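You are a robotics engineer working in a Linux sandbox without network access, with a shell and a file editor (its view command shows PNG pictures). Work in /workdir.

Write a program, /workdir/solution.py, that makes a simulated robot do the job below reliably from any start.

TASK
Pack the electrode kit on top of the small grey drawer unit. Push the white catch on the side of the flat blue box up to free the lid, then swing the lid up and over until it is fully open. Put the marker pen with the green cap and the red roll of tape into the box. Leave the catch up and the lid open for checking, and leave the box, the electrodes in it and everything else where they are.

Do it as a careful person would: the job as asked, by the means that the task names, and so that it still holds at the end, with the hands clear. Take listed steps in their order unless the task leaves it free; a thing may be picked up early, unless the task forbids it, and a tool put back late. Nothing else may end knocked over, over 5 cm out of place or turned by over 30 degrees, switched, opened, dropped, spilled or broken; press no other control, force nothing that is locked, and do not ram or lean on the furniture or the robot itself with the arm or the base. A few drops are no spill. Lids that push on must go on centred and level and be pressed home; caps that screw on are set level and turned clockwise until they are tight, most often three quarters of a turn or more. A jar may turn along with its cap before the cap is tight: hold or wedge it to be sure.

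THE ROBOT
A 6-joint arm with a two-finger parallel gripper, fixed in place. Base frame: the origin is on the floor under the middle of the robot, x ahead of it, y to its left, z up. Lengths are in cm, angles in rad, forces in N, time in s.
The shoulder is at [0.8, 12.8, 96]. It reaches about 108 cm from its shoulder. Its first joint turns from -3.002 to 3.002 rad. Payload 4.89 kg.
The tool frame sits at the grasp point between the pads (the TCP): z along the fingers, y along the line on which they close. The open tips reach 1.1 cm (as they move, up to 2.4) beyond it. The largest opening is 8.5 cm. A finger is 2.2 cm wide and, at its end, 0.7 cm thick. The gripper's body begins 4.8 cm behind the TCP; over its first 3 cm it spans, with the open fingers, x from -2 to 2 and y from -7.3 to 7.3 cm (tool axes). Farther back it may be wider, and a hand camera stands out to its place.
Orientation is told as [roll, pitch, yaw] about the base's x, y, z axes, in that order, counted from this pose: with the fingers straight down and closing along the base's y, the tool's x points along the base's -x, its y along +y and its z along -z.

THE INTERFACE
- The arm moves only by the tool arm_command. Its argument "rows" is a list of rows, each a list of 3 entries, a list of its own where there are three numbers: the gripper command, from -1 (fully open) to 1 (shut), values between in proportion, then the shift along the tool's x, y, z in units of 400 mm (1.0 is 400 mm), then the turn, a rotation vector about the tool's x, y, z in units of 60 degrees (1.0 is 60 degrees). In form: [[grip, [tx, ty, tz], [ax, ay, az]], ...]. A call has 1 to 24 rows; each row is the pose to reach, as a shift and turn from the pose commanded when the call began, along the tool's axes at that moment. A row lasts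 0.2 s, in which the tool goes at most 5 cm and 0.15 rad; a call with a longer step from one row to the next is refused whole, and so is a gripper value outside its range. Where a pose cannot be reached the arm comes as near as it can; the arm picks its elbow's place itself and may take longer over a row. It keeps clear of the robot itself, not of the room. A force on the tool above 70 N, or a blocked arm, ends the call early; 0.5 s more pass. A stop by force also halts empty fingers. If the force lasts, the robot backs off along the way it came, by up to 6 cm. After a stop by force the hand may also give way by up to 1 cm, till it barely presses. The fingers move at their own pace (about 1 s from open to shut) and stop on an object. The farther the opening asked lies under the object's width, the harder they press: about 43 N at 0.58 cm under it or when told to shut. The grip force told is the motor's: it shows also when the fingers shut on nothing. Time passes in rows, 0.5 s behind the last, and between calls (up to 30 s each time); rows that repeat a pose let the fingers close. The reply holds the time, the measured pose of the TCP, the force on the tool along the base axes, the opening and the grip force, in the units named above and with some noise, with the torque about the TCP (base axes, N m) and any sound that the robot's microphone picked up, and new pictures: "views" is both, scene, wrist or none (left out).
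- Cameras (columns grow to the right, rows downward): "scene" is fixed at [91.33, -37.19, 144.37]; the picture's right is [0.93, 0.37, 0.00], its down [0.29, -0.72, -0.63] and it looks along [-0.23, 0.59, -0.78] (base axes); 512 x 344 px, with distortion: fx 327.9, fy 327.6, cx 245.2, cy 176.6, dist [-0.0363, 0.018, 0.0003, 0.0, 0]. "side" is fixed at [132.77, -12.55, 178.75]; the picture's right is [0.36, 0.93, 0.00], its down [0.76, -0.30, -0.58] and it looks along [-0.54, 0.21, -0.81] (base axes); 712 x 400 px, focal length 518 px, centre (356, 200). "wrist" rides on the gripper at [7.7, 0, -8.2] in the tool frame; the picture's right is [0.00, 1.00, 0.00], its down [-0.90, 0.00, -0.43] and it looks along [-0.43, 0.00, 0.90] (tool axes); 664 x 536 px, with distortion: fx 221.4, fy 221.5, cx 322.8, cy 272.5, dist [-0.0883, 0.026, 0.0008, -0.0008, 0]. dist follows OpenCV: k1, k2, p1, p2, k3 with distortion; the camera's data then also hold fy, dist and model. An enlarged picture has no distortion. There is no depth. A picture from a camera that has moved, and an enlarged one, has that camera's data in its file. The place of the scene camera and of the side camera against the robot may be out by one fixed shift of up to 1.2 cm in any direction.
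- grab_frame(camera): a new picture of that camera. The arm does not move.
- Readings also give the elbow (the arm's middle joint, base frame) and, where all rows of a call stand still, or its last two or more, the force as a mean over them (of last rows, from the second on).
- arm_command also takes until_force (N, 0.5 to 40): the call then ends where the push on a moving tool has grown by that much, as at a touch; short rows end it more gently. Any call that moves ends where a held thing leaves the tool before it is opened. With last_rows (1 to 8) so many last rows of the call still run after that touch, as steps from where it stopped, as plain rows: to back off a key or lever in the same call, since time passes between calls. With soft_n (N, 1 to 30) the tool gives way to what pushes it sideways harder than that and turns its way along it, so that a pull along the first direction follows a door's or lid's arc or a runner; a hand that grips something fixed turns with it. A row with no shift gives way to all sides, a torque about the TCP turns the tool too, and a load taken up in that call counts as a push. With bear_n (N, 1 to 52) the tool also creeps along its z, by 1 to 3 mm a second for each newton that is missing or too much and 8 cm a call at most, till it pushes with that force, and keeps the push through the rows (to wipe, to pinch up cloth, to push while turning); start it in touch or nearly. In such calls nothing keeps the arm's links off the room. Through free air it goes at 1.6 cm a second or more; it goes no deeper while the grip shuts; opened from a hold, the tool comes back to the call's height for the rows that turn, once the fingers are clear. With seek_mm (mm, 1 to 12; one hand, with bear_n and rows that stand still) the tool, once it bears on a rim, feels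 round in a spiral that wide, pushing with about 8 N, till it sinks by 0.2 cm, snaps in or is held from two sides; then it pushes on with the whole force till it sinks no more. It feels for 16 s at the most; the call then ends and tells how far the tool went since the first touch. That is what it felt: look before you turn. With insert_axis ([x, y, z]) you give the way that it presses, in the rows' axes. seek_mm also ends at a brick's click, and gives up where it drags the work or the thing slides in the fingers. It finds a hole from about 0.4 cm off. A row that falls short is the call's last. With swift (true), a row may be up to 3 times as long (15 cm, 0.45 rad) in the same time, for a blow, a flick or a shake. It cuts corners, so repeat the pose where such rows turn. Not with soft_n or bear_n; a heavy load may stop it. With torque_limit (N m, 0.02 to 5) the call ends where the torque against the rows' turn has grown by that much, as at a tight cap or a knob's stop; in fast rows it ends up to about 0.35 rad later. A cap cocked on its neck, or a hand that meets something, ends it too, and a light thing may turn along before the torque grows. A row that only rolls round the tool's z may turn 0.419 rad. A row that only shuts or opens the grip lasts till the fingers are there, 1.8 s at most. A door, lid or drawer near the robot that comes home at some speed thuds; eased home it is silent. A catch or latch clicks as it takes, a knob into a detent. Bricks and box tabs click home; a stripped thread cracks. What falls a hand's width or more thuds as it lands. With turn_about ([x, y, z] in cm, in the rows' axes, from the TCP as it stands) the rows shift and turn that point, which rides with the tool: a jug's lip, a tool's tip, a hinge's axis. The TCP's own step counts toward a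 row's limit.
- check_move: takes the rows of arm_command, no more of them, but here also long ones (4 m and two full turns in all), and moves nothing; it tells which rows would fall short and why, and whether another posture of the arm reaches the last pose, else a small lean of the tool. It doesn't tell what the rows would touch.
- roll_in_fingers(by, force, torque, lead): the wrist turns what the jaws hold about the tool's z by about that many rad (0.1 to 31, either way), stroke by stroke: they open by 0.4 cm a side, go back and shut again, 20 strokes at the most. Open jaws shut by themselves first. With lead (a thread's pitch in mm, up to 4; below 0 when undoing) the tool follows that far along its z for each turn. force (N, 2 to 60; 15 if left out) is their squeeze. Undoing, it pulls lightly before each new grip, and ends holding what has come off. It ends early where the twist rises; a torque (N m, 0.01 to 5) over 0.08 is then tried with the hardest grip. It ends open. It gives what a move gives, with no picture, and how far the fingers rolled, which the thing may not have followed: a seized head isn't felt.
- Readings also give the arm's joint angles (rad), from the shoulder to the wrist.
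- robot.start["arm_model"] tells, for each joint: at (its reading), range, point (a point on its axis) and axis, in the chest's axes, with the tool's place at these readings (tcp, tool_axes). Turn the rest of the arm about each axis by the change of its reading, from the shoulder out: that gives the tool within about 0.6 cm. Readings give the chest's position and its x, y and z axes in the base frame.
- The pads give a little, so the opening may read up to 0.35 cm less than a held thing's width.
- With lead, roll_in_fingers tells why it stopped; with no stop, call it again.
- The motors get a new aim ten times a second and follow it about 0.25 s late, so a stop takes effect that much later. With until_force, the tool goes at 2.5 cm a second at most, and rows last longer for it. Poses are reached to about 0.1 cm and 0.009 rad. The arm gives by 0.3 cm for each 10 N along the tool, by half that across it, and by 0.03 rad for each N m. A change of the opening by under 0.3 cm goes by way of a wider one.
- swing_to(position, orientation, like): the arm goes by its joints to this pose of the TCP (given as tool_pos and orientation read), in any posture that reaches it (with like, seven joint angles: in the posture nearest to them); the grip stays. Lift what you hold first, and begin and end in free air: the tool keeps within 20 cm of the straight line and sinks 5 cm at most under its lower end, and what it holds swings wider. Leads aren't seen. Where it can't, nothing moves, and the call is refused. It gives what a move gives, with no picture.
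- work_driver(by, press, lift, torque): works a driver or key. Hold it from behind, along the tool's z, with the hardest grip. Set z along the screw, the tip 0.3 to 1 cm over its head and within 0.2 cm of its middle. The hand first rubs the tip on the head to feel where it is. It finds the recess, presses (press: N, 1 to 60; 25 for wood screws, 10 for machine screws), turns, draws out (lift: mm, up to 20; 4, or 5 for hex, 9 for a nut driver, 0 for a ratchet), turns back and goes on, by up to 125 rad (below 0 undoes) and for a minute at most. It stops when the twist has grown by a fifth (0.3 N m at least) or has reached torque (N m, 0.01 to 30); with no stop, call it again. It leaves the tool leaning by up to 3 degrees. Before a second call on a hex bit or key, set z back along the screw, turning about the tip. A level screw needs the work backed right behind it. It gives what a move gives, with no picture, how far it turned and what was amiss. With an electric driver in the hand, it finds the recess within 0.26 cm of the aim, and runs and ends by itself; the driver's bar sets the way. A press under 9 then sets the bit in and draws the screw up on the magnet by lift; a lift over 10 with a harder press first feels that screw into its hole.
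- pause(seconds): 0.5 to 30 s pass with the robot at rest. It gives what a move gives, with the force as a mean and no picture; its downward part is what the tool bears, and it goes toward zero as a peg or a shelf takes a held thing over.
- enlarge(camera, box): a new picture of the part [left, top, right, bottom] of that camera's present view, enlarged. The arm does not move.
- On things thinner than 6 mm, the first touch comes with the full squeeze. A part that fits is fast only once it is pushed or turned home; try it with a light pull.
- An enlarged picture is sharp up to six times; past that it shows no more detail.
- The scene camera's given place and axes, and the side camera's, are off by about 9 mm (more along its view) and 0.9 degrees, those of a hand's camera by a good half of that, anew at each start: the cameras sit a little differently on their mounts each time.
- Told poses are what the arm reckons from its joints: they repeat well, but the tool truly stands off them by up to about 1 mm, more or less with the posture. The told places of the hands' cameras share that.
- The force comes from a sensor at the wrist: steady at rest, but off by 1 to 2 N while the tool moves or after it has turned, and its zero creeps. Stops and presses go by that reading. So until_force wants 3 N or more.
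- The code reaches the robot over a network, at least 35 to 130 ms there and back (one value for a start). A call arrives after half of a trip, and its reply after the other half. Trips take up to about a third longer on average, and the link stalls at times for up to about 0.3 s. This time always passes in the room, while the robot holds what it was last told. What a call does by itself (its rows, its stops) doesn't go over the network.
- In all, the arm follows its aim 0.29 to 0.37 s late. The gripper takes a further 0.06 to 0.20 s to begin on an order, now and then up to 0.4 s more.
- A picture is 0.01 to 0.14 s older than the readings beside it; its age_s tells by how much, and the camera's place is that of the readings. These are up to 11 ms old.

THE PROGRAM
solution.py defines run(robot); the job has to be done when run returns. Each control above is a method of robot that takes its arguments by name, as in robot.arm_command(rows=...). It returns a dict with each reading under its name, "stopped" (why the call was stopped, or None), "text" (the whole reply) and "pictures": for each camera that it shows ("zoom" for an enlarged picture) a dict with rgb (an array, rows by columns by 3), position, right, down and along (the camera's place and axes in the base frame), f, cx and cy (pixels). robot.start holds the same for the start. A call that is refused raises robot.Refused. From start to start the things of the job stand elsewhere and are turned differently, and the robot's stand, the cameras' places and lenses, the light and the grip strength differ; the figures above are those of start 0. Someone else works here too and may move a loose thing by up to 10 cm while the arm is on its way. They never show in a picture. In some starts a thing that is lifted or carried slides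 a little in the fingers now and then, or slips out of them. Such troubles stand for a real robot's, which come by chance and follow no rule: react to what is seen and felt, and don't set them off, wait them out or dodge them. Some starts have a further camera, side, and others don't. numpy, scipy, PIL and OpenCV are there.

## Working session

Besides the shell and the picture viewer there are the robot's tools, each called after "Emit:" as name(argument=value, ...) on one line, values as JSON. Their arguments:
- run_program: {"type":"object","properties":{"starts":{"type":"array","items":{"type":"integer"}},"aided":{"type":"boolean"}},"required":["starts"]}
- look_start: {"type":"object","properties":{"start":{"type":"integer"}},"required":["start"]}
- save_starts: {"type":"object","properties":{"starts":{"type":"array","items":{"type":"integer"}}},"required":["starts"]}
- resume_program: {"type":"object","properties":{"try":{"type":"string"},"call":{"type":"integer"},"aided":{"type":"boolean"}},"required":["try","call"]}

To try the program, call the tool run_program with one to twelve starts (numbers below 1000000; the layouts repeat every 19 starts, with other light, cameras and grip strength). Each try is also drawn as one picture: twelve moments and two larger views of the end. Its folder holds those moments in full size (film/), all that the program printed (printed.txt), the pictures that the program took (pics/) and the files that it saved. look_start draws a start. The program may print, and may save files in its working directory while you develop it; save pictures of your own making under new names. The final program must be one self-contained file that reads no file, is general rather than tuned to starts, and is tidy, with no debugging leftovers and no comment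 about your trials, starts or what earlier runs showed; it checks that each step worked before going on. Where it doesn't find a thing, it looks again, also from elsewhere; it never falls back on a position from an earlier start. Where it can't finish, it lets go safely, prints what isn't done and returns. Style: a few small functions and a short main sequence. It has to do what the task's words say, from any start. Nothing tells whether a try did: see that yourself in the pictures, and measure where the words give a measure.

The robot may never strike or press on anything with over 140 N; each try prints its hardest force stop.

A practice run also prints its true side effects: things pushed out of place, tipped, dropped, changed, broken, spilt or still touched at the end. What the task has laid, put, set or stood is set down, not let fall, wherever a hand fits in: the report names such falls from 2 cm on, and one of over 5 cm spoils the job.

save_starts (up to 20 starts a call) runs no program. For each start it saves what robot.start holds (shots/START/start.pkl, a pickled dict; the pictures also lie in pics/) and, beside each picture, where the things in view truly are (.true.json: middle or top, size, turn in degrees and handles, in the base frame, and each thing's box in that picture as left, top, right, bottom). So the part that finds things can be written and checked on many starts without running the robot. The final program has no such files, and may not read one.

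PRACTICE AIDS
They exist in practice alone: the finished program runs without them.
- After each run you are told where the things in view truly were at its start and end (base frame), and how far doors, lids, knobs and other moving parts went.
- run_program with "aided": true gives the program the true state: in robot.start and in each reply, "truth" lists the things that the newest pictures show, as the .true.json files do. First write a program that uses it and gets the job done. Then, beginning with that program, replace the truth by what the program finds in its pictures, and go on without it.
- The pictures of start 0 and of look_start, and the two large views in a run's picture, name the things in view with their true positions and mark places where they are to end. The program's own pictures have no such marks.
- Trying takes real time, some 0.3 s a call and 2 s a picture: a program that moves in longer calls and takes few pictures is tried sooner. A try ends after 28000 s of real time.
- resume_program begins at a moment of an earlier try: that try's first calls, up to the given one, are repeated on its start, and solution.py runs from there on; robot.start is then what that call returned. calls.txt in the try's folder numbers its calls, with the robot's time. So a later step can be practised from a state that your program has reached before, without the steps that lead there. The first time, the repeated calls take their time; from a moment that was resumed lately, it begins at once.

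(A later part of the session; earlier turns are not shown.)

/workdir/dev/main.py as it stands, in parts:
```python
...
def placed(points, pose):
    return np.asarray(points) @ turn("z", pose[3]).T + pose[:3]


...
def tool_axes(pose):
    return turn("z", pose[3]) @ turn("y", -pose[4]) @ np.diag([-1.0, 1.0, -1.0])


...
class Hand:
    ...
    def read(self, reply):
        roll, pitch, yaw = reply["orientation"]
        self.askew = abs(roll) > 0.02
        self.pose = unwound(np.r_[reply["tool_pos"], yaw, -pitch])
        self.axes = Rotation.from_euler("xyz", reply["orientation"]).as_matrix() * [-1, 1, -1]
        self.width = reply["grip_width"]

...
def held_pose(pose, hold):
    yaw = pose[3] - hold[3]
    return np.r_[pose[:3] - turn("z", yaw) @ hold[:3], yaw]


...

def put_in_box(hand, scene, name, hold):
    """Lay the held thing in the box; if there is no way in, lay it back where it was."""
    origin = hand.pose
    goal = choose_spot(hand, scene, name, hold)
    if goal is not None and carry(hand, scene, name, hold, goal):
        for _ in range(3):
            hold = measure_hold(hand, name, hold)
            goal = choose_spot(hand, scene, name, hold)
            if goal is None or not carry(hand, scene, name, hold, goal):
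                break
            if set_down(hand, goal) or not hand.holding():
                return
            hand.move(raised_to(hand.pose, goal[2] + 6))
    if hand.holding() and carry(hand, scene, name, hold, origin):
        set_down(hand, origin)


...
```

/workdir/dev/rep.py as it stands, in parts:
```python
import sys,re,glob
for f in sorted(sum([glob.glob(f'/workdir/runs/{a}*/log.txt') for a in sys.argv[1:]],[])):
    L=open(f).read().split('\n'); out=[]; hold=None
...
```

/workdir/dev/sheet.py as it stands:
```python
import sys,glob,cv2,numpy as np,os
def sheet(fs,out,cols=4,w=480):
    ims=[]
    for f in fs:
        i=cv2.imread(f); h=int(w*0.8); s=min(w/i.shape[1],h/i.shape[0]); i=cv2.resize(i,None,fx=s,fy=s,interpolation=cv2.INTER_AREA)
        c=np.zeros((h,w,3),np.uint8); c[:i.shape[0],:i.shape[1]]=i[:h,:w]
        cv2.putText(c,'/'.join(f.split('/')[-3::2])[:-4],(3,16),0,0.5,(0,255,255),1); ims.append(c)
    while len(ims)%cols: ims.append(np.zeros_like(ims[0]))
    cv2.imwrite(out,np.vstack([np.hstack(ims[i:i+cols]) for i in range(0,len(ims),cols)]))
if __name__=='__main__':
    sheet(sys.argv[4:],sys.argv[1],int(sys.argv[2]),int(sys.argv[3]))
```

Emit:
run_program(starts=[0,1,4,6,8,12], aided=true)

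```text
start 0: the program ran to its end; ended at 262 s after 120 calls; force stops 0; side effects: marker pen was let fall 4 cm into its place; picture: runs/015_start0/film.png
truly, at the start (base frame, cm): electrode box catch middle [76.6, 17.0, 65.6], turned to -0.0 degrees (shut 0.0, open 90.0); electrode box lid middle [85.9, 20.6, 64.6], turned to -0.0 degrees (shut 0.0, open 105.0); marker pen middle [77.7, -2.8, 60.9], turned -56.0 degrees; electrode box middle [85.5, 20.0, 62.5], turned 152.0 degrees; insulating tape middle [86.7, -11.2, 60.9], turned -151.0 degrees
truly, at the end (base frame, cm): electrode box catch middle [76.8, 17.2, 65.6], turned to 87.8 degrees (shut 0.0, open 90.0); electrode box lid middle [90.5, 29.4, 71.4], turned to 105.0 degrees (shut 0.0, open 105.0); marker pen middle [84.3, 9.1, 60.8], turned -39.0 degrees; electrode box middle [86.0, 20.4, 62.5], turned 153.0 degrees; insulating tape middle [89.8, 21.8, 61.3], turned 79.0 degrees; lid middle [99.8, 2.3, 70.6], turned -45.0 degrees; snap electrode middle [80.7, 23.8, 60.8], turned 153.0 degrees; snap electrode middle [79.5, 20.9, 60.8], turned 153.0 degrees; snap electrode middle [81.9, 26.6, 60.8], turned 153.0 degrees; snap electrode middle [77.8, 22.6, 60.8], turned 153.0 degrees; snap electrode middle [79.0, 25.4, 60.8], turned 153.0 degrees; snap electrode middle [80.2, 28.3, 60.8], turned 153.0 degrees; stapler arm middle [106.8, 26.2, 64.1], turned to -0.0 degrees (shut 0.0, open 9.0); washing soda tub middle [99.8, 2.3, 65.4], turned -45.0 degrees; stapler middle [106.9, 26.3, 61.6], turned -135.0 degrees; top drawer unit drawer middle [88.6, 8.0, 50.3], slid to 0.0 (shut 0.0, open 45.5)
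truly, parts that move: electrode box catch turns from 0 (shut) to 90 (open) degrees: -0 at the start, -0 to 87.8 on the way, 87.8 at the end; electrode box lid turns from 0 (shut) to 105 (open) degrees: -0 at the start, -0 to 105 on the way, 105 at the end; stapler arm turns from 0 (shut) to 9 (open) degrees: -0 at the start, -0 to -0 on the way, -0 at the end; top drawer unit drawer slides from 0 (shut) to 455 (open) mm: 0 at the start, 0 to 0 on the way, 0 at the end; middle drawer unit drawer slides from 0 (shut) to 455 (open) mm: 0 at the start, 0 to 0 on the way, 0 at the end; left supply cupboard door turns from 0 (shut) to 108 (open) degrees: 0 at the start, 0 to 0 on the way, 0 at the end
Not done: the marker pen is not in the box.

start 1: the program ran to its end; ended at 918 s after 455 calls; force stops 0; side effects: marker pen was let fall 3 cm into its place; picture: runs/015_start1/film.png
truly, at the start (base frame, cm): electrode box catch middle [76.9, 19.0, 65.6], turned to -0.0 degrees (shut 0.0, open 90.0); electrode box lid middle [81.6, 10.3, 64.6], turned to -0.0 degrees (shut 0.0, open 105.0); marker pen middle [77.2, -10.7, 60.9], turned 135.0 degrees; electrode box middle [80.9, 10.5, 62.5], turned 69.0 degrees; insulating tape middle [85.3, -20.6, 60.9], turned 30.0 degrees
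truly, at the end (base frame, cm): electrode box catch middle [77.1, 19.0, 65.6], turned to 87.6 degrees (shut 0.0, open 90.0); electrode box lid middle [91.0, 7.0, 71.4], turned to 105.0 degrees (shut 0.0, open 105.0); marker pen middle [83.7, 5.8, 61.4], turned 97.0 degrees; electrode box middle [81.5, 10.4, 62.5], turned 71.0 degrees; insulating tape middle [79.5, 1.6, 63.4], turned -17.0 degrees; snap electrode middle [84.1, 16.0, 60.8], turned 71.0 degrees; snap electrode middle [81.1, 16.9, 60.8], turned 71.0 degrees; snap electrode middle [87.1, 15.2, 60.8], turned 71.0 degrees; snap electrode middle [82.5, 18.8, 60.8], turned 71.0 degrees; snap electrode middle [85.5, 18.0, 60.8], turned 71.0 degrees; snap electrode middle [88.5, 17.1, 60.8], turned 71.0 degrees; lid middle [98.1, -12.5, 70.6], turned -45.0 degrees; stapler arm middle [105.0, 11.4, 64.1], turned to -0.0 degrees (shut 0.0, open 9.0); stapler middle [105.1, 11.5, 61.6], turned -135.0 degrees; washing soda tub middle [98.1, -12.5, 65.4], turned -45.0 degrees; top drawer unit drawer middle [88.6, 0.9, 50.3], slid to 0.0 (shut 0.0, open 45.5)
truly, parts that move: electrode box catch turns from 0 (shut) to 90 (open) degrees: -0 at the start, -0 to 87.7 on the way, 87.6 at the end; electrode box lid turns from 0 (shut) to 105 (open) degrees: -0 at the start, -0 to 105 on the way, 105 at the end; stapler arm turns from 0 (shut) to 9 (open) degrees: -0 at the start, -0 to -0 on the way, -0 at the end; top drawer unit drawer slides from 0 (shut) to 455 (open) mm: 0 at the start, 0 to 0 on the way, 0 at the end; middle drawer unit drawer slides from 0 (shut) to 455 (open) mm: 0 at the start, 0 to 0 on the way, 0 at the end; left supply cupboard door turns from 0 (shut) to 108 (open) degrees: 0 at the start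, 0 to 0 on the way, 0 at the end
Not done: the tape is not in the box.

start 4: the program ran to its end; ended at 145 s after 65 calls; force stops 0; side effects: marker pen was let fall 4 cm into its place; picture: runs/015_start4/film.png
truly, at the start (base frame, cm): electrode box catch middle [73.2, 7.4, 65.6], turned to -0.0 degrees (shut 0.0, open 90.0); electrode box lid middle [83.0, 8.8, 64.6], turned to -0.0 degrees (shut 0.0, open 105.0); marker pen middle [77.3, -4.2, 60.9], turned -56.0 degrees; electrode box middle [82.6, 8.2, 62.5], turned 139.0 degrees; insulating tape middle [89.8, -15.1, 60.9], turned 108.0 degrees
truly, at the end (base frame, cm): electrode box catch middle [73.3, 7.6, 65.6], turned to 89.0 degrees (shut 0.0, open 90.0); electrode box lid middle [89.6, 16.2, 71.4], turned to 105.0 degrees (shut 0.0, open 105.0); marker pen middle [88.8, 10.7, 61.2], turned -34.0 degrees; electrode box middle [83.0, 8.5, 62.5], turned 139.0 degrees; insulating tape middle [88.6, 5.9, 61.3], turned 160.0 degrees; snap electrode middle [78.6, 13.0, 60.8], turned 139.0 degrees; snap electrode middle [76.8, 10.6, 60.8], turned 139.0 degrees; snap electrode middle [80.5, 15.5, 60.8], turned 139.0 degrees; snap electrode middle [75.5, 12.6, 60.8], turned 139.0 degrees; snap electrode middle [77.4, 15.1, 60.8], turned 139.0 degrees; snap electrode middle [79.2, 17.6, 60.8], turned 139.0 degrees; lid middle [100.9, -8.3, 70.6], turned -45.0 degrees; washing soda tub middle [100.9, -8.3, 65.4], turned -45.0 degrees; stapler arm middle [107.9, 15.7, 64.1], turned to -0.0 degrees (shut 0.0, open 9.0); stapler middle [108.0, 15.8, 61.6], turned -135.0 degrees; top drawer unit drawer middle [92.1, 4.4, 50.3], slid to 0.0 (shut 0.0, open 45.5)
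truly, parts that move: electrode box catch turns from 0 (shut) to 90 (open) degrees: -0 at the start, -0 to 89 on the way, 89 at the end; electrode box lid turns from 0 (shut) to 105 (open) degrees: -0 at the start, -0 to 105 on the way, 105 at the end; stapler arm turns from 0 (shut) to 9 (open) degrees: -0 at the start, -0 to -0 on the way, -0 at the end; top drawer unit drawer slides from 0 (shut) to 455 (open) mm: 0 at the start, 0 to 0 on the way, 0 at the end; middle drawer unit drawer slides from 0 (shut) to 455 (open) mm: 0 at the start, 0 to 0 on the way, 0 at the end; left supply cupboard door turns from 0 (shut) to 108 (open) degrees: 0 at the start, 0 to 0 on the way, 0 at the end
Done: the catch and the lid are open, and the marker pen and the tape are in the box.

start 6: the program ran to its end; ended at 179 s after 85 calls; force stops 0; side effects: marker was dropped, not set down; marker pen was let fall 6 cm into its place; picture: runs/015_start6/film.png
truly, at the start (base frame, cm): electrode box catch middle [68.2, 11.4, 65.6], turned to -0.0 degrees (shut 0.0, open 90.0); electrode box lid middle [78.1, 11.5, 64.6], turned to -0.0 degrees (shut 0.0, open 105.0); marker pen middle [67.9, -5.2, 60.9], turned 128.0 degrees; electrode box middle [77.5, 11.0, 62.5], turned 131.0 degrees; insulating tape middle [82.0, -15.3, 60.9], turned -46.0 degrees
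truly, at the end (base frame, cm): electrode box catch middle [68.1, 11.8, 65.6], turned to 88.4 degrees (shut 0.0, open 90.0); electrode box lid middle [85.3, 18.2, 71.4], turned to 105.0 degrees (shut 0.0, open 105.0); marker pen middle [77.0, 6.6, 61.3], turned 131.0 degrees; electrode box middle [77.8, 11.4, 62.5], turned 132.0 degrees; insulating tape middle [81.9, 11.7, 61.3], turned 55.0 degrees; lid middle [95.0, -2.6, 70.6], turned -45.0 degrees; snap electrode middle [74.1, 16.4, 60.8], turned 132.0 degrees; snap electrode middle [71.9, 14.2, 60.8], turned 132.0 degrees; snap electrode middle [76.3, 18.7, 60.8], turned 132.0 degrees; snap electrode middle [70.9, 16.4, 60.8], turned 132.0 degrees; snap electrode middle [73.1, 18.6, 60.8], turned 132.0 degrees; snap electrode middle [75.3, 20.8, 60.8], turned 132.0 degrees; washing soda tub middle [95.0, -2.6, 65.4], turned -45.0 degrees; stapler arm middle [101.9, 21.3, 64.1], turned to -0.0 degrees (shut 0.0, open 9.0); stapler middle [102.0, 21.4, 61.6], turned -135.0 degrees; top drawer unit drawer middle [85.0, 4.4, 50.3], slid to 0.0 (shut 0.0, open 45.5)
truly, parts that move: electrode box catch turns from 0 (shut) to 90 (open) degrees: -0 at the start, -0 to 88.4 on the way, 88.4 at the end; electrode box lid turns from 0 (shut) to 105 (open) degrees: -0 at the start, -0 to 105 on the way, 105 at the end; stapler arm turns from 0 (shut) to 9 (open) degrees: -0 at the start, -0 to -0 on the way, -0 at the end; top drawer unit drawer slides from 0 (shut) to 455 (open) mm: 0 at the start, 0 to 0 on the way, 0 at the end; middle drawer unit drawer slides from 0 (shut) to 455 (open) mm: 0 at the start, 0 to 0 on the way, 0 at the end; left supply cupboard door turns from 0 (shut) to 108 (open) degrees: 0 at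 the start, 0 to 0 on the way, 0 at the end
Done: the catch and the lid are open, and the marker pen and the tape are in the box.

start 8: the program ran to its end; ended at 292 s after 134 calls; force stops 0; side effects: none; picture: runs/015_start8/film.png
truly, at the start (base frame, cm): electrode box catch middle [84.8, 34.9, 65.6], turned to -0.0 degrees (shut 0.0, open 90.0); electrode box lid middle [85.8, 25.0, 64.6], turned to -0.0 degrees (shut 0.0, open 105.0); marker pen middle [68.1, 12.9, 60.9], turned 73.0 degrees; electrode box middle [85.3, 25.5, 62.5], turned 47.0 degrees; insulating tape middle [83.1, -11.7, 60.9], turned -37.0 degrees
truly, at the end (base frame, cm): electrode box catch middle [85.1, 34.5, 65.6], turned to 87.9 degrees (shut 0.0, open 90.0); electrode box lid middle [93.5, 18.2, 71.4], turned to 105.0 degrees (shut 0.0, open 105.0); marker pen middle [72.1, 15.1, 63.0], turned 65.0 degrees; electrode box middle [86.0, 24.8, 62.5], turned 49.0 degrees; insulating tape middle [86.8, 20.5, 61.3], turned -120.0 degrees; snap electrode middle [90.5, 29.1, 60.8], turned 49.0 degrees; snap electrode middle [88.0, 31.0, 60.8], turned 49.0 degrees; stapler arm middle [100.2, 19.6, 64.1], turned to -0.0 degrees (shut 0.0, open 9.0); snap electrode middle [93.0, 27.2, 60.8], turned 49.0 degrees; snap electrode middle [90.1, 32.3, 60.8], turned 49.0 degrees; snap electrode middle [92.5, 30.4, 60.8], turned 49.0 degrees; snap electrode middle [95.0, 28.5, 60.8], turned 49.0 degrees; stapler middle [100.3, 19.7, 61.6], turned -135.0 degrees; lid middle [93.3, -4.3, 70.6], turned -45.0 degrees; washing soda tub middle [93.3, -4.3, 65.4], turned -45.0 degrees; top drawer unit drawer middle [88.6, 8.0, 50.3], slid to 0.0 (shut 0.0, open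 45.5)
truly, parts that move: electrode box catch turns from 0 (shut) to 90 (open) degrees: -0 at the start, -0 to 87.9 on the way, 87.9 at the end; electrode box lid turns from 0 (shut) to 105 (open) degrees: -0 at the start, -0 to 105 on the way, 105 at the end; stapler arm turns from 0 (shut) to 9 (open) degrees: -0 at the start, -0 to -0 on the way, -0 at the end; top drawer unit drawer slides from 0 (shut) to 455 (open) mm: 0 at the start, 0 to 0 on the way, 0 at the end; middle drawer unit drawer slides from 0 (shut) to 455 (open) mm: 0 at the start, 0 to 0 on the way, 0 at the end; left supply cupboard door turns from 0 (shut) to 108 (open) degrees: 0 at the start, 0 to 0 on the way, 0 at the end
Not done: the marker pen is not in the box.

start 12: the program ran to its end; ended at 1350 s after 720 calls; force stops 0; side effects: insulating tape on the floor; picture: runs/015_start12/film.png
truly, at the start (base frame, cm): electrode box catch middle [81.8, 27.3, 65.6], turned to -0.0 degrees (shut 0.0, open 90.0); electrode box lid middle [83.6, 17.5, 64.6], turned to -0.0 degrees (shut 0.0, open 105.0); marker pen middle [73.4, 3.1, 60.9], turned 167.0 degrees; electrode box middle [83.0, 18.0, 62.5], turned 51.0 degrees; insulating tape middle [86.3, -11.9, 60.9], turned 7.0 degrees
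truly, at the end (base frame, cm): electrode box catch middle [82.0, 27.0, 65.6], turned to 88.9 degrees (shut 0.0, open 90.0); electrode box lid middle [91.2, 11.2, 71.4], turned to 105.0 degrees (shut 0.0, open 105.0); marker pen middle [78.7, -3.0, 60.8], turned 143.0 degrees; electrode box middle [83.3, 17.4, 62.5], turned 52.0 degrees; lid middle [94.3, 3.8, 70.6], turned -45.0 degrees; snap electrode middle [87.6, 21.9, 60.8], turned 52.0 degrees; snap electrode middle [85.1, 23.7, 60.8], turned 52.0 degrees; snap electrode middle [90.2, 20.2, 60.8], turned 52.0 degrees; snap electrode middle [87.1, 25.1, 60.8], turned 52.0 degrees; snap electrode middle [89.6, 23.3, 60.8], turned 52.0 degrees; snap electrode middle [92.2, 21.5, 60.8], turned 52.0 degrees; washing soda tub middle [94.3, 3.8, 65.4], turned -45.0 degrees; stapler arm middle [101.3, 27.8, 64.1], turned to -0.0 degrees (shut 0.0, open 9.0); stapler middle [101.4, 27.9, 61.6], turned -135.0 degrees; top drawer unit drawer middle [85.0, 11.5, 50.3], slid to -0.0 (shut 0.0, open 45.5)
truly, parts that move: electrode box catch turns from 0 (shut) to 90 (open) degrees: -0 at the start, -0 to 88.9 on the way, 88.9 at the end; electrode box lid turns from 0 (shut) to 105 (open) degrees: -0 at the start, -0 to 105 on the way, 105 at the end; stapler arm turns from 0 (shut) to 9 (open) degrees: -0 at the start, -0 to -0 on the way, -0 at the end; top drawer unit drawer slides from 0 (shut) to 455 (open) mm: 0 at the start, 0 to 0 on the way, -0 at the end; middle drawer unit drawer slides from 0 (shut) to 455 (open) mm: 0 at the start, 0 to 0 on the way, 0 at the end; left supply cupboard door turns from 0 (shut) to 108 (open) degrees: 0 at the start, 0 to 0 on the way, 0 at the end
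Not done: the marker pen is not in the box.
Not done: the tape is not in the box.
```

```bash
cd /workdir && for s in 0 1 4 6 8 12; do echo == $s; grep "TRUTH marker\|TRUTH insul\|^pick\|^choose_hold\|^search\|DROP" runs/015_start$s/log.txt | cut -c1-90 | awk '{k=$0; sub(/ [0-9.]+s$/,"",k); if(k!=p[1] && k!=p[2] && k!=p[3]) print k; p[3]=p[2];p[2]=p[1];p[1]=k}' | head -24; done; ls runs/015_start0/film | tail -4; for s in 0 1 8 12; do ls runs/015_start$s/pics/*zoom.png | tail -1; done
```

```text
== 0
search ['marker pen'] True
choose_hold ['marker pen'] [[0.0, 0.0, 2.69, 0.0, 0.0], 1.7]
      TRUTH marker pen [77.7, -2.6, 60.9] -57.0 0
pick ['marker pen'] [0.0, 0.0, 2.69, 0.0, 0.0]
      TRUTH marker pen [86.4, 12.8, 67.0] -32.0 1
      TRUTH marker pen [85.0, 10.1, 60.8] -31.0 54
DROP marker pen d=0.3
search ['marker pen'] True
choose_hold ['marker pen'] None
pick ['marker pen'] None
search ['tape'] True
choose_hold ['tape'] [[0.0, 0.0, 2.12, 0.7, 0.0], 6.2]
      TRUTH insulating tape [86.8, -11.0, 61.0] -152.0 0
pick ['tape'] [0.0, 0.0, 2.12, 0.7, 0.0]
      TRUTH insulating tape [88.7, 10.8, 66.8] -98.0 0
      TRUTH marker pen [84.3, 9.1, 60.8] -40.0 54
      TRUTH insulating tape [87.1, 3.4, 61.9] 70.0 161
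DROP tape d=1.3
search ['tape'] True
choose_hold ['tape'] [[-0.22, 0.04, 2.24, 6.11, 0.12], 6.2]
      TRUTH marker pen [84.3, 9.1, 60.8] -39.0 54
pick ['tape'] [-0.22, 0.04, 2.24, 6.11, 0.12]
      TRUTH insulating tape [89.2, 21.0, 67.8] 81.0 161
      TRUTH insulating tape [89.2, 21.0, 67.9] 81.0 161
== 1
search ['marker pen'] True
choose_hold ['marker pen'] [[0.0, 0.0, 2.69, 3.14, 0.0], 1.7]
      TRUTH marker pen [77.2, -10.8, 60.9] 135.0 0
pick ['marker pen'] [0.0, 0.0, 2.69, 3.14, 0.0]
      TRUTH marker pen [78.5, 2.6, 66.9] 91.0 0
      TRUTH marker pen [83.3, 5.6, 61.4] 99.0 72
DROP marker pen d=-1.7
search ['tape'] True
choose_hold ['tape'] [[0.0, 0.0, 2.12, 3.14, 0.0], 6.2]
      TRUTH insulating tape [82.1, -14.1, 60.9] 29.0 0
      TRUTH insulating tape [81.9, -13.7, 60.9] 29.0 0
pick ['tape'] None
search ['tape'] True
choose_hold ['tape'] [[0.0, 0.0, 2.12, 5.59, 0.0], 6.2]
      TRUTH insulating tape [81.9, -13.8, 60.9] 29.0 0
pick ['tape'] [0.0, 0.0, 2.12, 5.59, 0.0]
      TRUTH insulating tape [79.5, 0.9, 66.9] 27.0 0
      TRUTH marker pen [83.7, 5.7, 61.4] 97.0 54
      TRUTH insulating tape [80.4, 3.9, 63.4] -20.0 90
      TRUTH insulating tape [79.5, 1.6, 63.4] -17.0 90
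DROP tape d=-0.5
      TRUTH marker pen [83.7, 5.8, 61.4] 97.0 54
      TRUTH insulating tape [79.6, 1.6, 63.4] -19.0 92
      TRUTH insulating tape [79.5, 1.6, 63.4] -17.0 90
== 4
search ['marker pen'] True
choose_hold ['marker pen'] [[0.0, 0.0, 2.69, 0.0, 0.0], 1.7]
pick ['marker pen'] [0.0, 0.0, 2.69, 0.0, 0.0]
      TRUTH marker pen [81.7, 2.4, 66.9] -45.0 0
      TRUTH marker pen [87.2, 8.4, 61.4] -49.0 133
      TRUTH marker pen [87.6, 8.7, 61.3] -49.0 162
DROP marker pen d=-0.6
search ['tape'] True
choose_hold ['tape'] [[0.0, 0.0, 2.12, 4.19, 0.0], 6.2]
      TRUTH insulating tape [89.8, -15.1, 61.0] 108.0 0
pick ['tape'] [0.0, 0.0, 2.12, 4.19, 0.0]
      TRUTH insulating tape [85.2, 1.2, 66.8] 139.0 0
      TRUTH marker pen [88.8, 10.7, 61.2] -34.0 145
      TRUTH insulating tape [88.6, 5.9, 61.3] 160.0 180
DROP tape d=-1.9
== 6
search ['marker pen'] True
choose_hold ['marker pen'] [[0.0, 0.0, 2.69, 3.14, 0.0], 1.7]
      TRUTH marker pen [67.8, -5.3, 60.9] 127.0 0
pick ['marker pen'] [0.0, 0.0, 2.69, 3.14, 0.0]
      TRUTH marker pen [76.8, 6.7, 67.0] 131.0 1
      TRUTH marker pen [77.0, 6.6, 61.3] 131.0 0
DROP marker pen d=-2.0
search ['tape'] True
choose_hold ['tape'] [[0.0, 0.0, 2.12, 4.54, 0.0], 6.2]
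      TRUTH insulating tape [81.9, -15.4, 60.9] -46.0 0
pick ['tape'] [0.0, 0.0, 2.12, 4.54, 0.0]
      TRUTH insulating tape [82.0, -3.1, 66.8] -20.0 1
      TRUTH insulating tape [82.5, -4.0, 60.9] -4.0 0
DROP tape d=3.5
search ['tape'] True
choose_hold ['tape'] [[-0.08, 0.21, 2.24, 5.06, 0.12], 6.2]
      TRUTH insulating tape [82.5, -4.0, 61.0] -4.0 0
pick ['tape'] [-0.08, 0.21, 2.24, 5.06, 0.12]
      TRUTH insulating tape [81.1, 11.5, 66.9] 54.0 1
      TRUTH insulating tape [81.2, 11.5, 67.0] 54.0 1
      TRUTH insulating tape [81.8, 11.5, 62.5] 54.0 0
      TRUTH insulating tape [81.9, 11.7, 61.4] 54.0 0
      TRUTH insulating tape [81.9, 11.7, 61.3] 55.0 0
== 8
search ['marker pen'] True
choose_hold ['marker pen'] [[0.0, 0.0, 2.69, 0.0, 0.0], 1.7]
      TRUTH marker pen [68.2, 12.9, 60.9] 73.0 1
pick ['marker pen'] [0.0, 0.0, 2.69, 0.0, 0.0]
      TRUTH marker pen [74.6, 17.8, 66.8] 62.0 1
      TRUTH marker pen [72.1, 15.1, 63.0] 65.0 20
DROP marker pen d=2.8
search ['marker pen'] True
choose_hold ['marker pen'] [[0.0, 0.0, 2.69, 0.0, 0.0], 1.7]
pick ['marker pen'] None
search ['tape'] True
choose_hold ['tape'] [[0.0, 0.0, 2.12, 2.79, 0.0], 6.2]
pick ['tape'] [0.0, 0.0, 2.12, 2.79, 0.0]
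      TRUTH insulating tape [80.2, 14.1, 67.1] -77.0 0
      TRUTH insulating tape [80.0, 13.9, 63.2] -60.0 62
      TRUTH insulating tape [78.6, 12.5, 60.9] -86.0 0
DROP tape d=1.8
search ['tape'] True
choose_hold ['tape'] [[-2.14, -0.9, 2.81, 5.24, 0.12], 1.7]
      TRUTH insulating tape [78.6, 12.5, 61.0] -86.0 0
pick ['tape'] [-2.14, -0.9, 2.81, 5.24, 0.12]
      TRUTH insulating tape [85.9, 20.9, 66.6] -93.0 6
      TRUTH insulating tape [85.9, 20.9, 66.6] -92.0 6
      TRUTH insulating tape [86.4, 21.0, 66.6] -122.0 7
== 12
search ['marker pen'] True
choose_hold ['marker pen'] [[0.0, 0.0, 2.69, 3.14, 0.0], 1.7]
pick ['marker pen'] [0.0, 0.0, 2.69, 3.14, 0.0]
      TRUTH marker pen [75.6, 7.4, 66.9] -173.0 0
      TRUTH marker pen [74.4, 4.4, 61.0] 156.0 54
DROP marker pen d=2.8
search ['marker pen'] True
choose_hold ['marker pen'] [[0.58, -0.0, 2.89, 3.14, 0.24], 1.7]
      TRUTH marker pen [79.3, -0.7, 61.0] 157.0 54
      TRUTH marker pen [79.4, -0.9, 61.0] 157.0 54
pick ['marker pen'] None
search ['marker pen'] True
choose_hold ['marker pen'] [[0.58, -0.0, 2.89, 3.14, 0.24], 1.7]
pick ['marker pen'] [0.58, -0.0, 2.89, 3.14, 0.24]
      TRUTH marker pen [79.4, 15.5, 66.8] -129.0 53
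      TRUTH marker pen [79.4, 15.5, 66.9] -129.0 53
      TRUTH marker pen [79.4, 15.6, 67.0] -128.0 53
      TRUTH marker pen [79.7, 15.9, 65.1] -129.0 53
      TRUTH marker pen [79.3, 15.4, 67.4] -129.0 53
      TRUTH marker pen [79.4, 15.5, 67.0] -129.0 53
      TRUTH marker pen [79.7, 15.8, 64.9] -129.0 53
      TRUTH marker pen [79.3, 15.3, 67.4] -129.0 53
      TRUTH marker pen [79.3, 15.4, 66.9] -129.0 53
      TRUTH marker pen [79.6, 15.9, 64.8] -129.0 53
08_169s.png
09_191s.png
10_225s.png
11_262s.png
runs/015_start0/pics/149_zoom.png
runs/015_start1/pics/489_zoom.png
runs/015_start8/pics/163_zoom.png
runs/015_start12/pics/762_zoom.png
```

```bash
cd /workdir && python3 dev/sheet.py v/a.png 3 480 $(for s in 0 1 4 6 8 12; do ls runs/015_start$s/pics/*zoom.png | tail -1; done)
```

```text
(no output)
```

View /workdir/v/a.png

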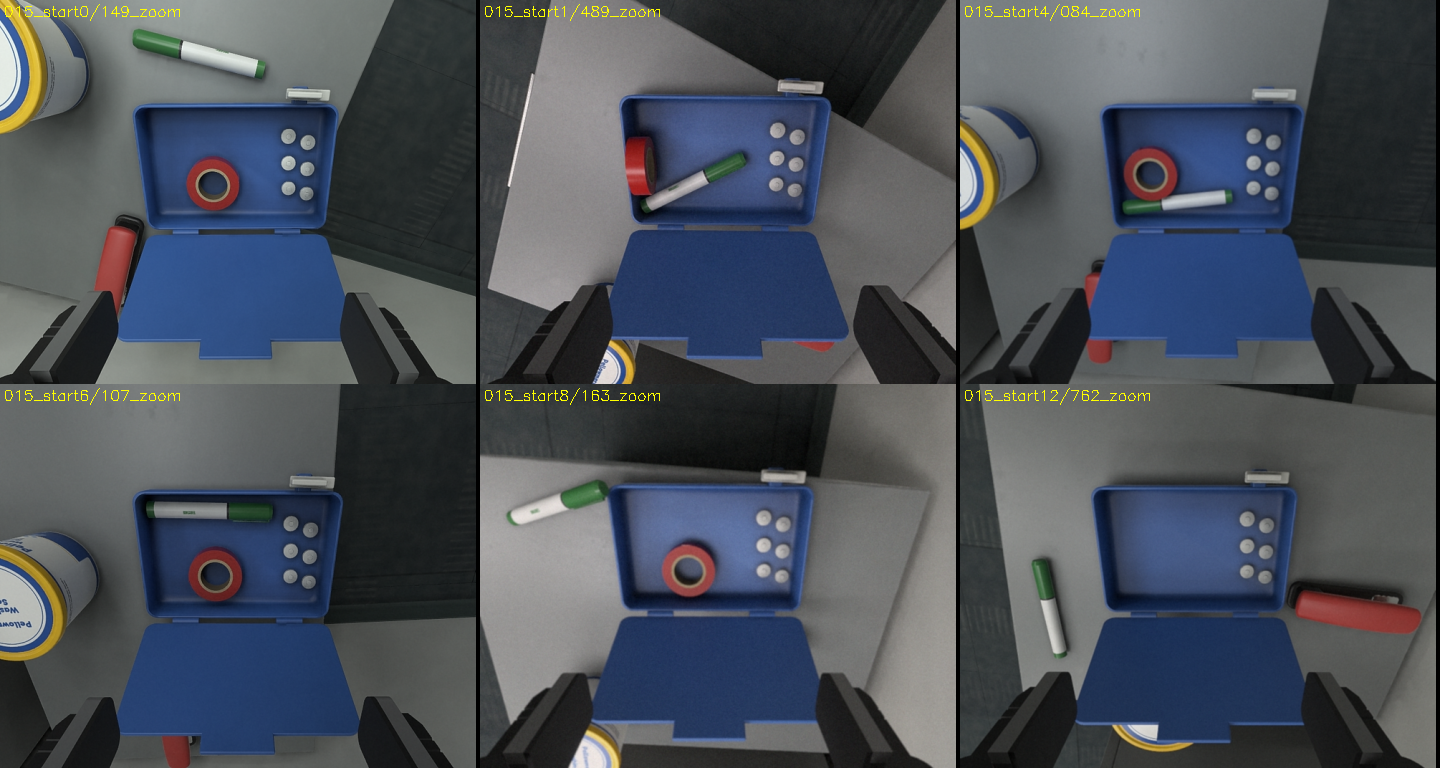

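```bash
cd /workdir && grep -v "^   find" runs/015_start12/log.txt | cut -c1-200 | awk '/DROP marker/{f=1} f' | sed -n 18,62p; sed -n 1,3p runs/015_start12/calls.txt
```

```text
pick ['marker pen'] None 0.6s
    #56 t123.8 n8 [68.84, 6.77, 85.07] [-0.248, -0.427] F[-0.6, 0.2, -0.3] w3.36  
    #57 t127.2 n9 [83.04, 17.69, 89.9] [0.003, -0.665] F[-0.4, 0.8, -1.4] w8.51  
look_at_box [83.96, 16.96, 60.0, 321.51] lid 105 catch 90 contents 183  
    #59 t132.0 n9 [79.23, -1.11, 90.04] [0.0, -0.017] F[-1.2, 0.1, -0.2] w8.51  
search ['marker pen'] True 1.1s
choose_hold ['marker pen'] [[0.58, -0.0, 2.89, 3.14, 0.24], 1.7] 0.1s
    #61 t136.2 n11 [76.04, 0.24, 74.49] [-0.246, -0.395] F[-0.7, -0.2, -0.4] w8.51  
    #63 t138.5 n1 [76.03, 0.24, 74.51] [-0.246, -0.395] F[-0.6, 0.3, -0.1] w3.26  
    #64 t139.8 n3 [77.56, -0.24, 68.71] [-0.243, -0.396] F[0.1, 0.3, -0.3] w3.26  
    #65 t143.2 n13 [78.83, -0.78, 62.92] [-0.242, -0.405] F[-0.5, -0.9, 0.6] w3.26 6 
    #66 t144.7 n1 [78.83, -0.78, 62.93] [-0.242, -0.405] F[-0.5, -0.6, 0.8] w1.66  
measure_hold ['marker pen'] [0.58, -0.0, 2.89, 3.14, 0.24] 0.2s
pick ['marker pen'] [0.58, -0.0, 2.89, 3.14, 0.24] 0.8s
choose_spot ['marker pen'] [79.94, 16.09, 63.28, 0.9, 0.24] 0.1s
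      TRUTH marker pen [79.4, 15.5, 66.8] -129.0 53
    #68 t150.2 n21 [79.08, 14.96, 68.75] [-0.241, 0.899] F[-2.6, -1.3, 1.5] w1.66  
      TRUTH marker pen [79.4, 15.5, 66.9] -129.0 53
    #69 t151.1 n1 [79.09, 14.95, 68.76] [-0.241, 0.897] F[-2.7, -1.2, 1.8] w1.66  
carry ['marker pen'] True 0.1s
measure_hold ['marker pen'] [0.58, -0.0, 2.89, 3.14, 0.24] 0.3s
choose_spot ['marker pen'] [79.94, 16.09, 63.28, 0.9, 0.24] 0.2s
      TRUTH marker pen [79.4, 15.6, 67.0] -128.0 53
    #71 t153.0 n3 [79.07, 15.05, 68.87] [-0.246, 0.903] F[-2.9, -0.8, 1.6] w1.66  
    #72 t154.0 n1 [79.06, 15.08, 68.95] [-0.246, 0.903] F[-2.6, -1.0, 1.8] w1.66  
carry ['marker pen'] True 0.0s
      TRUTH marker pen [79.7, 15.9, 65.1] -129.0 53
    #73 t155.8 n11 [79.36, 15.37, 67.04] [-0.246, 0.903] F[0.1, -0.4, -0.6] w1.66 4 ["stopped in row 6: the force on the tool changed by as much as was asked; the commanded pose now lies on the row's 
set_down [] False 0.0s
      TRUTH marker pen [79.3, 15.4, 67.4] -129.0 53
    #74 t157.0 n2 [78.95, 14.89, 69.33] [-0.246, 0.903] F[0.3, -0.1, -0.1] w1.66  
measure_hold ['marker pen'] [0.68, -0.0, 2.89, 3.14, 0.24] 0.2s
choose_spot ['marker pen'] [79.88, 16.01, 63.28, 0.9, 0.24] 0.1s
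      TRUTH marker pen [79.4, 15.5, 67.0] -129.0 53
    #76 t158.7 n3 [79.05, 15.02, 68.87] [-0.246, 0.894] F[0.1, -0.3, -0.3] w1.66  
    #77 t159.6 n1 [79.05, 15.02, 68.88] [-0.246, 0.894] F[0.1, -0.3, -0.1] w1.66  
carry ['marker pen'] True 0.0s
      TRUTH marker pen [79.7, 15.8, 64.9] -129.0 53
    #78 t161.6 n11 [79.38, 15.28, 66.81] [-0.246, 0.894] F[-0.4, 0.6, -0.2] w1.66 4 ["stopped in row 7: the force on the tool changed by as much as was asked; the commanded pose now lies on the row's 
set_down [] False 0.0s
      TRUTH marker pen [79.3, 15.3, 67.4] -129.0 53
    #79 t162.7 n2 [79.0, 14.82, 69.34] [-0.246, 0.894] F[0.0, 0.2, -0.8] w1.66  
measure_hold ['marker pen'] [0.68, -0.0, 2.89, 3.14, 0.24] 0.2s
choose_spot ['marker pen'] [79.88, 16.01, 63.28, 0.9, 0.24] 0.2s
      TRUTH marker pen [79.3, 15.4, 66.9] -129.0 53
1 0.4 s grab_frame
2 0.9 s grab_frame
3 1.4 s grab_frame
```

```bash
cd /workdir && cat > dev/slides.py <<'E'
import sys,re,glob,numpy as np
from main import *
for f in sorted(sum([glob.glob(f'/workdir/runs/{a}*/log.txt') for a in sys.argv[1:]],[])):
    L=open(f).read().split('\n'); held=None; T={}; offs=[]; out=[]; last=None
    def off(name,pose): 
        return (np.array(T[name][0])-pose[:3])@tool_axes(pose), T[name][1]-np.degrees(pose[3]), T[name][2]
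    fresh=set()
    for l in L:
        m=re.match(r'\s+TRUTH (marker pen|insulating tape) (\[.*\]) (\S+) (\S+)',l)
        if m: T[m.group(1)[-3:]]=(eval(m.group(2)),float(m.group(3)),float(m.group(4))); fresh.add(m.group(1)[-3:])
        m=re.match(r'\s+#(\d+) t\S+ n\d+ (\[.*?\]) (\[.*?\]) F',l)
        if m:
            p,o=eval(m.group(2)),eval(m.group(3)); last=np.r_[p,o[1],-o[0]]
            if held in fresh: offs.append(off(held,last))
            fresh=set()
        if l.startswith('pick') and '] None' not in l:
            held=l.split("'")[1][-3:]; offs=[]; hold=np.array(eval(l[l.index('] [')+2:l.rindex(']')+1]))
            exp=(placed([0,0,0.9],held_pose(last,hold))-last[:3])@tool_axes(last)
        if l.startswith(('put_in_box','DROP')) and held:
            if offs:
                d=np.array([o[0] for o in offs]); e=np.abs(d-exp).max(); s=np.ptp(d,axis=0).max(); tl=max(o[2] for o in offs)
                if e>0.45 or s>0.35 or tl>4: out.append(f'{held}: off {np.round(d[0]-exp,1)} -> {np.round(d[-1]-exp,1)} tilt {[o[2] for o in offs]}')
            held=None
    if out: print(f.split('/')[-2],out)
E
cd dev && python3 slides.py 009 010 011 012 013 014 2>&1 | cut -c1-260
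```

```text
010_start5 ['pen: off [-5.9 -0.1 -0.1] -> [-5.9 -0.1 -0. ] tilt [1.0, 3.0, 4.0, 0.0]']
010_start6 ['pen: off [ 0.1  0.1 -0. ] -> [ 0.1  0.1 -0.1] tilt [18.0, 17.0, 18.0, 18.0]']
012_start18 ['ape: off [-0.  -0.   0.8] -> [-0.   0.   0.8] tilt [1.0, 1.0, 1.0, 0.0, 1.0]']
013_start41 ['ape: off [-0.1  0.2  0.3] -> [-0.1  0.   0.2] tilt [10.0, 10.0, 10.0, 10.0, 10.0]']
014_start58 ['ape: off [-0.   0.   0.5] -> [-0.   0.   0.5] tilt [0.0, 0.0, 0.0, 0.0]']
```

```bash
cd /workdir && for r in 012_start18 014_start58 013_start41; do echo == $r; grep -v "^   find" runs/$r/log.txt | cut -c1-150 | awk "/choose_hold \['tape/{f=1} f" | sed -n 4,24p; done
```

```text
== 012_start18
    #55 t120.6 n3 [82.66, -14.81, 68.09] [-0.003, -0.295] F[-0.5, 1.1, 3.1] w7.8  
    #56 t123.8 n13 [82.73, -14.78, 62.11] [0.001, -0.286] F[0.2, -0.1, -0.2] w7.8 6 
      TRUTH insulating tape [82.7, -14.8, 61.0] -31.0 0
    #57 t125.8 n1 [82.74, -14.78, 62.13] [0.001, -0.286] F[-0.1, -0.1, 0.0] w6.0  
measure_hold ['tape'] [-0.0, -0.0, 2.12, 4.01, 0.0] 0.2s
pick ['tape'] [0.0, 0.0, 2.12, 4.01, 0.0] 1.0s
choose_spot ['tape'] [77.12, 7.74, 62.52, -0.99, 0.0] 1.0s
      TRUTH insulating tape [60.7, -2.6, 77.2] -72.0 1
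    #59 t133.9 n24 [60.71, -2.58, 79.18] [0.002, -0.99] F[-0.9, 0.7, 2.0] w6.0  
      TRUTH insulating tape [77.1, 7.8, 77.1] -72.0 1
    #60 t136.7 n11 [77.18, 7.8, 79.05] [0.002, -0.988] F[-0.5, 0.5, 2.0] w6.0  
carry ['tape'] True 1.5s
measure_hold ['tape'] [-0.32, -0.38, 2.12, 4.01, 0.0] 0.2s
choose_spot ['tape'] [77.12, 7.74, 62.52, -0.99, 0.0] 0.8s
      TRUTH insulating tape [77.1, 7.8, 66.2] -71.0 1
    #62 t139.9 n8 [77.1, 7.76, 68.22] [-0.002, -0.979] F[-0.2, 0.6, 2.2] w6.0  
carry ['tape'] True 0.0s
      TRUTH insulating tape [77.1, 7.7, 61.7] -72.0 0
    #63 t142.7 n11 [77.14, 7.69, 63.66] [0.004, -0.988] F[-0.1, 0.1, 0.0] w6.0 4 
      TRUTH insulating tape [77.1, 7.7, 61.4] -72.0 1
    #64 t144.2 n12 [77.09, 7.71, 63.37] [0.0, -0.988] F[0.5, -0.5, -0.5] w6.0 4 ["stopped in row 4: the force on the tool changed by as much as was as
== 014_start58
    #55 t126.0 n3 [85.39, -20.56, 67.97] [0.0, -0.328] F[0.7, 0.1, -0.5] w7.79  
    #56 t129.3 n13 [85.35, -20.54, 62.03] [0.0, -0.328] F[-0.4, 0.1, 0.0] w7.79 6 
      TRUTH insulating tape [85.4, -20.6, 60.9] 30.0 0
    #57 t131.5 n1 [85.35, -20.55, 62.06] [0.0, -0.321] F[-0.2, -0.1, 0.1] w6.08  
measure_hold ['tape'] [0.0, 0.0, 2.12, 0.52, 0.0] 0.2s
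pick ['tape'] [0.0, 0.0, 2.12, 0.52, 0.0] 1.6s
choose_spot ['tape'] [83.66, 6.82, 62.41, -0.36, 0.0] 1.7s
      TRUTH insulating tape [83.8, 6.8, 66.4] 25.0 0
    #59 t138.2 n19 [83.75, 6.8, 68.08] [0.0, -0.356] F[-0.2, 0.2, -0.3] w6.0  
carry ['tape'] True 0.2s
measure_hold ['tape'] [0.26, 0.15, 2.12, 0.52, 0.0] 0.2s
choose_spot ['tape'] [83.94, 6.72, 62.41, -0.36, 0.0] 1.6s
      TRUTH insulating tape [84.0, 6.8, 66.3] 25.0 0
    #61 t141.4 n3 [83.95, 6.74, 67.98] [0.0, -0.356] F[-0.6, 0.0, -0.6] w6.0  
carry ['tape'] True 0.0s
      TRUTH insulating tape [83.9, 6.7, 62.0] 25.0 0
    #62 t144.2 n10 [83.89, 6.68, 63.65] [0.0, -0.356] F[0.5, 0.0, 0.1] w6.0 4 
      TRUTH insulating tape [84.0, 6.7, 61.3] 24.0 0
    #63 t146.2 n13 [83.96, 6.67, 63.06] [0.0, -0.363] F[-0.2, 0.1, 0.3] w6.0 4 ["stopped in row 7: the force on the tool changed by as much as was ask
set_down [] True 0.0s
put_in_box ['tape'] None 3.7s
== 013_start41
    #55 t123.9 n3 [94.71, 9.94, 68.62] [0.239, 1.801] F[-1.4, -0.2, 0.1] w3.37  
    #56 t127.2 n13 [95.01, 8.64, 62.87] [0.237, 1.792] F[1.0, -0.6, -0.4] w3.37 6 
      TRUTH insulating tape [97.2, 8.7, 61.0] 156.0 1
    #57 t128.7 n1 [95.0, 8.63, 62.94] [0.244, 1.791] F[1.0, -1.1, 2.2] w1.76  
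measure_hold ['tape'] [-1.48, -1.8, 2.89, 2.62, -0.24] 0.2s
pick ['tape'] [-1.65, -1.7, 2.89, 2.62, -0.24] 1.1s
choose_spot ['tape'] [74.71, 18.93, 63.23, 1.89, -0.24] 1.1s
      TRUTH insulating tape [75.2, 24.4, 83.5] 158.0 10
    #59 t136.5 n24 [72.99, 24.27, 85.82] [0.243, 1.895] F[0.4, -0.3, -1.0] w1.67  
      TRUTH insulating tape [75.3, 24.4, 83.5] 158.0 10
    #60 t137.4 n1 [72.99, 24.27, 85.81] [0.248, 1.894] F[1.2, 0.3, 0.0] w1.67  
carry ['tape'] True 1.1s
measure_hold ['tape'] [-1.74, -1.65, 2.89, 2.62, -0.24] 0.2s
choose_spot ['tape'] [74.68, 19.02, 63.23, 1.89, -0.24] 0.9s
      TRUTH insulating tape [76.5, 20.5, 66.6] 158.0 10
    #62 t141.6 n11 [74.21, 20.37, 68.91] [0.243, 1.894] F[0.4, 0.3, -0.6] w1.67  
carry ['tape'] True 0.0s
      TRUTH insulating tape [76.9, 19.5, 62.1] 158.0 10
    #63 t144.5 n11 [74.57, 19.29, 64.36] [0.243, 1.894] F[-0.3, -0.7, -0.1] w1.67 4 
      TRUTH insulating tape [76.9, 19.5, 61.9] 158.0 10
    #64 t145.8 n13 [74.57, 19.31, 64.15] [0.243, 1.894] F[0.7, 0.2, -0.6] w1.67 4 ["stopped in row 4: the force on the tool changed by as much as was 
```

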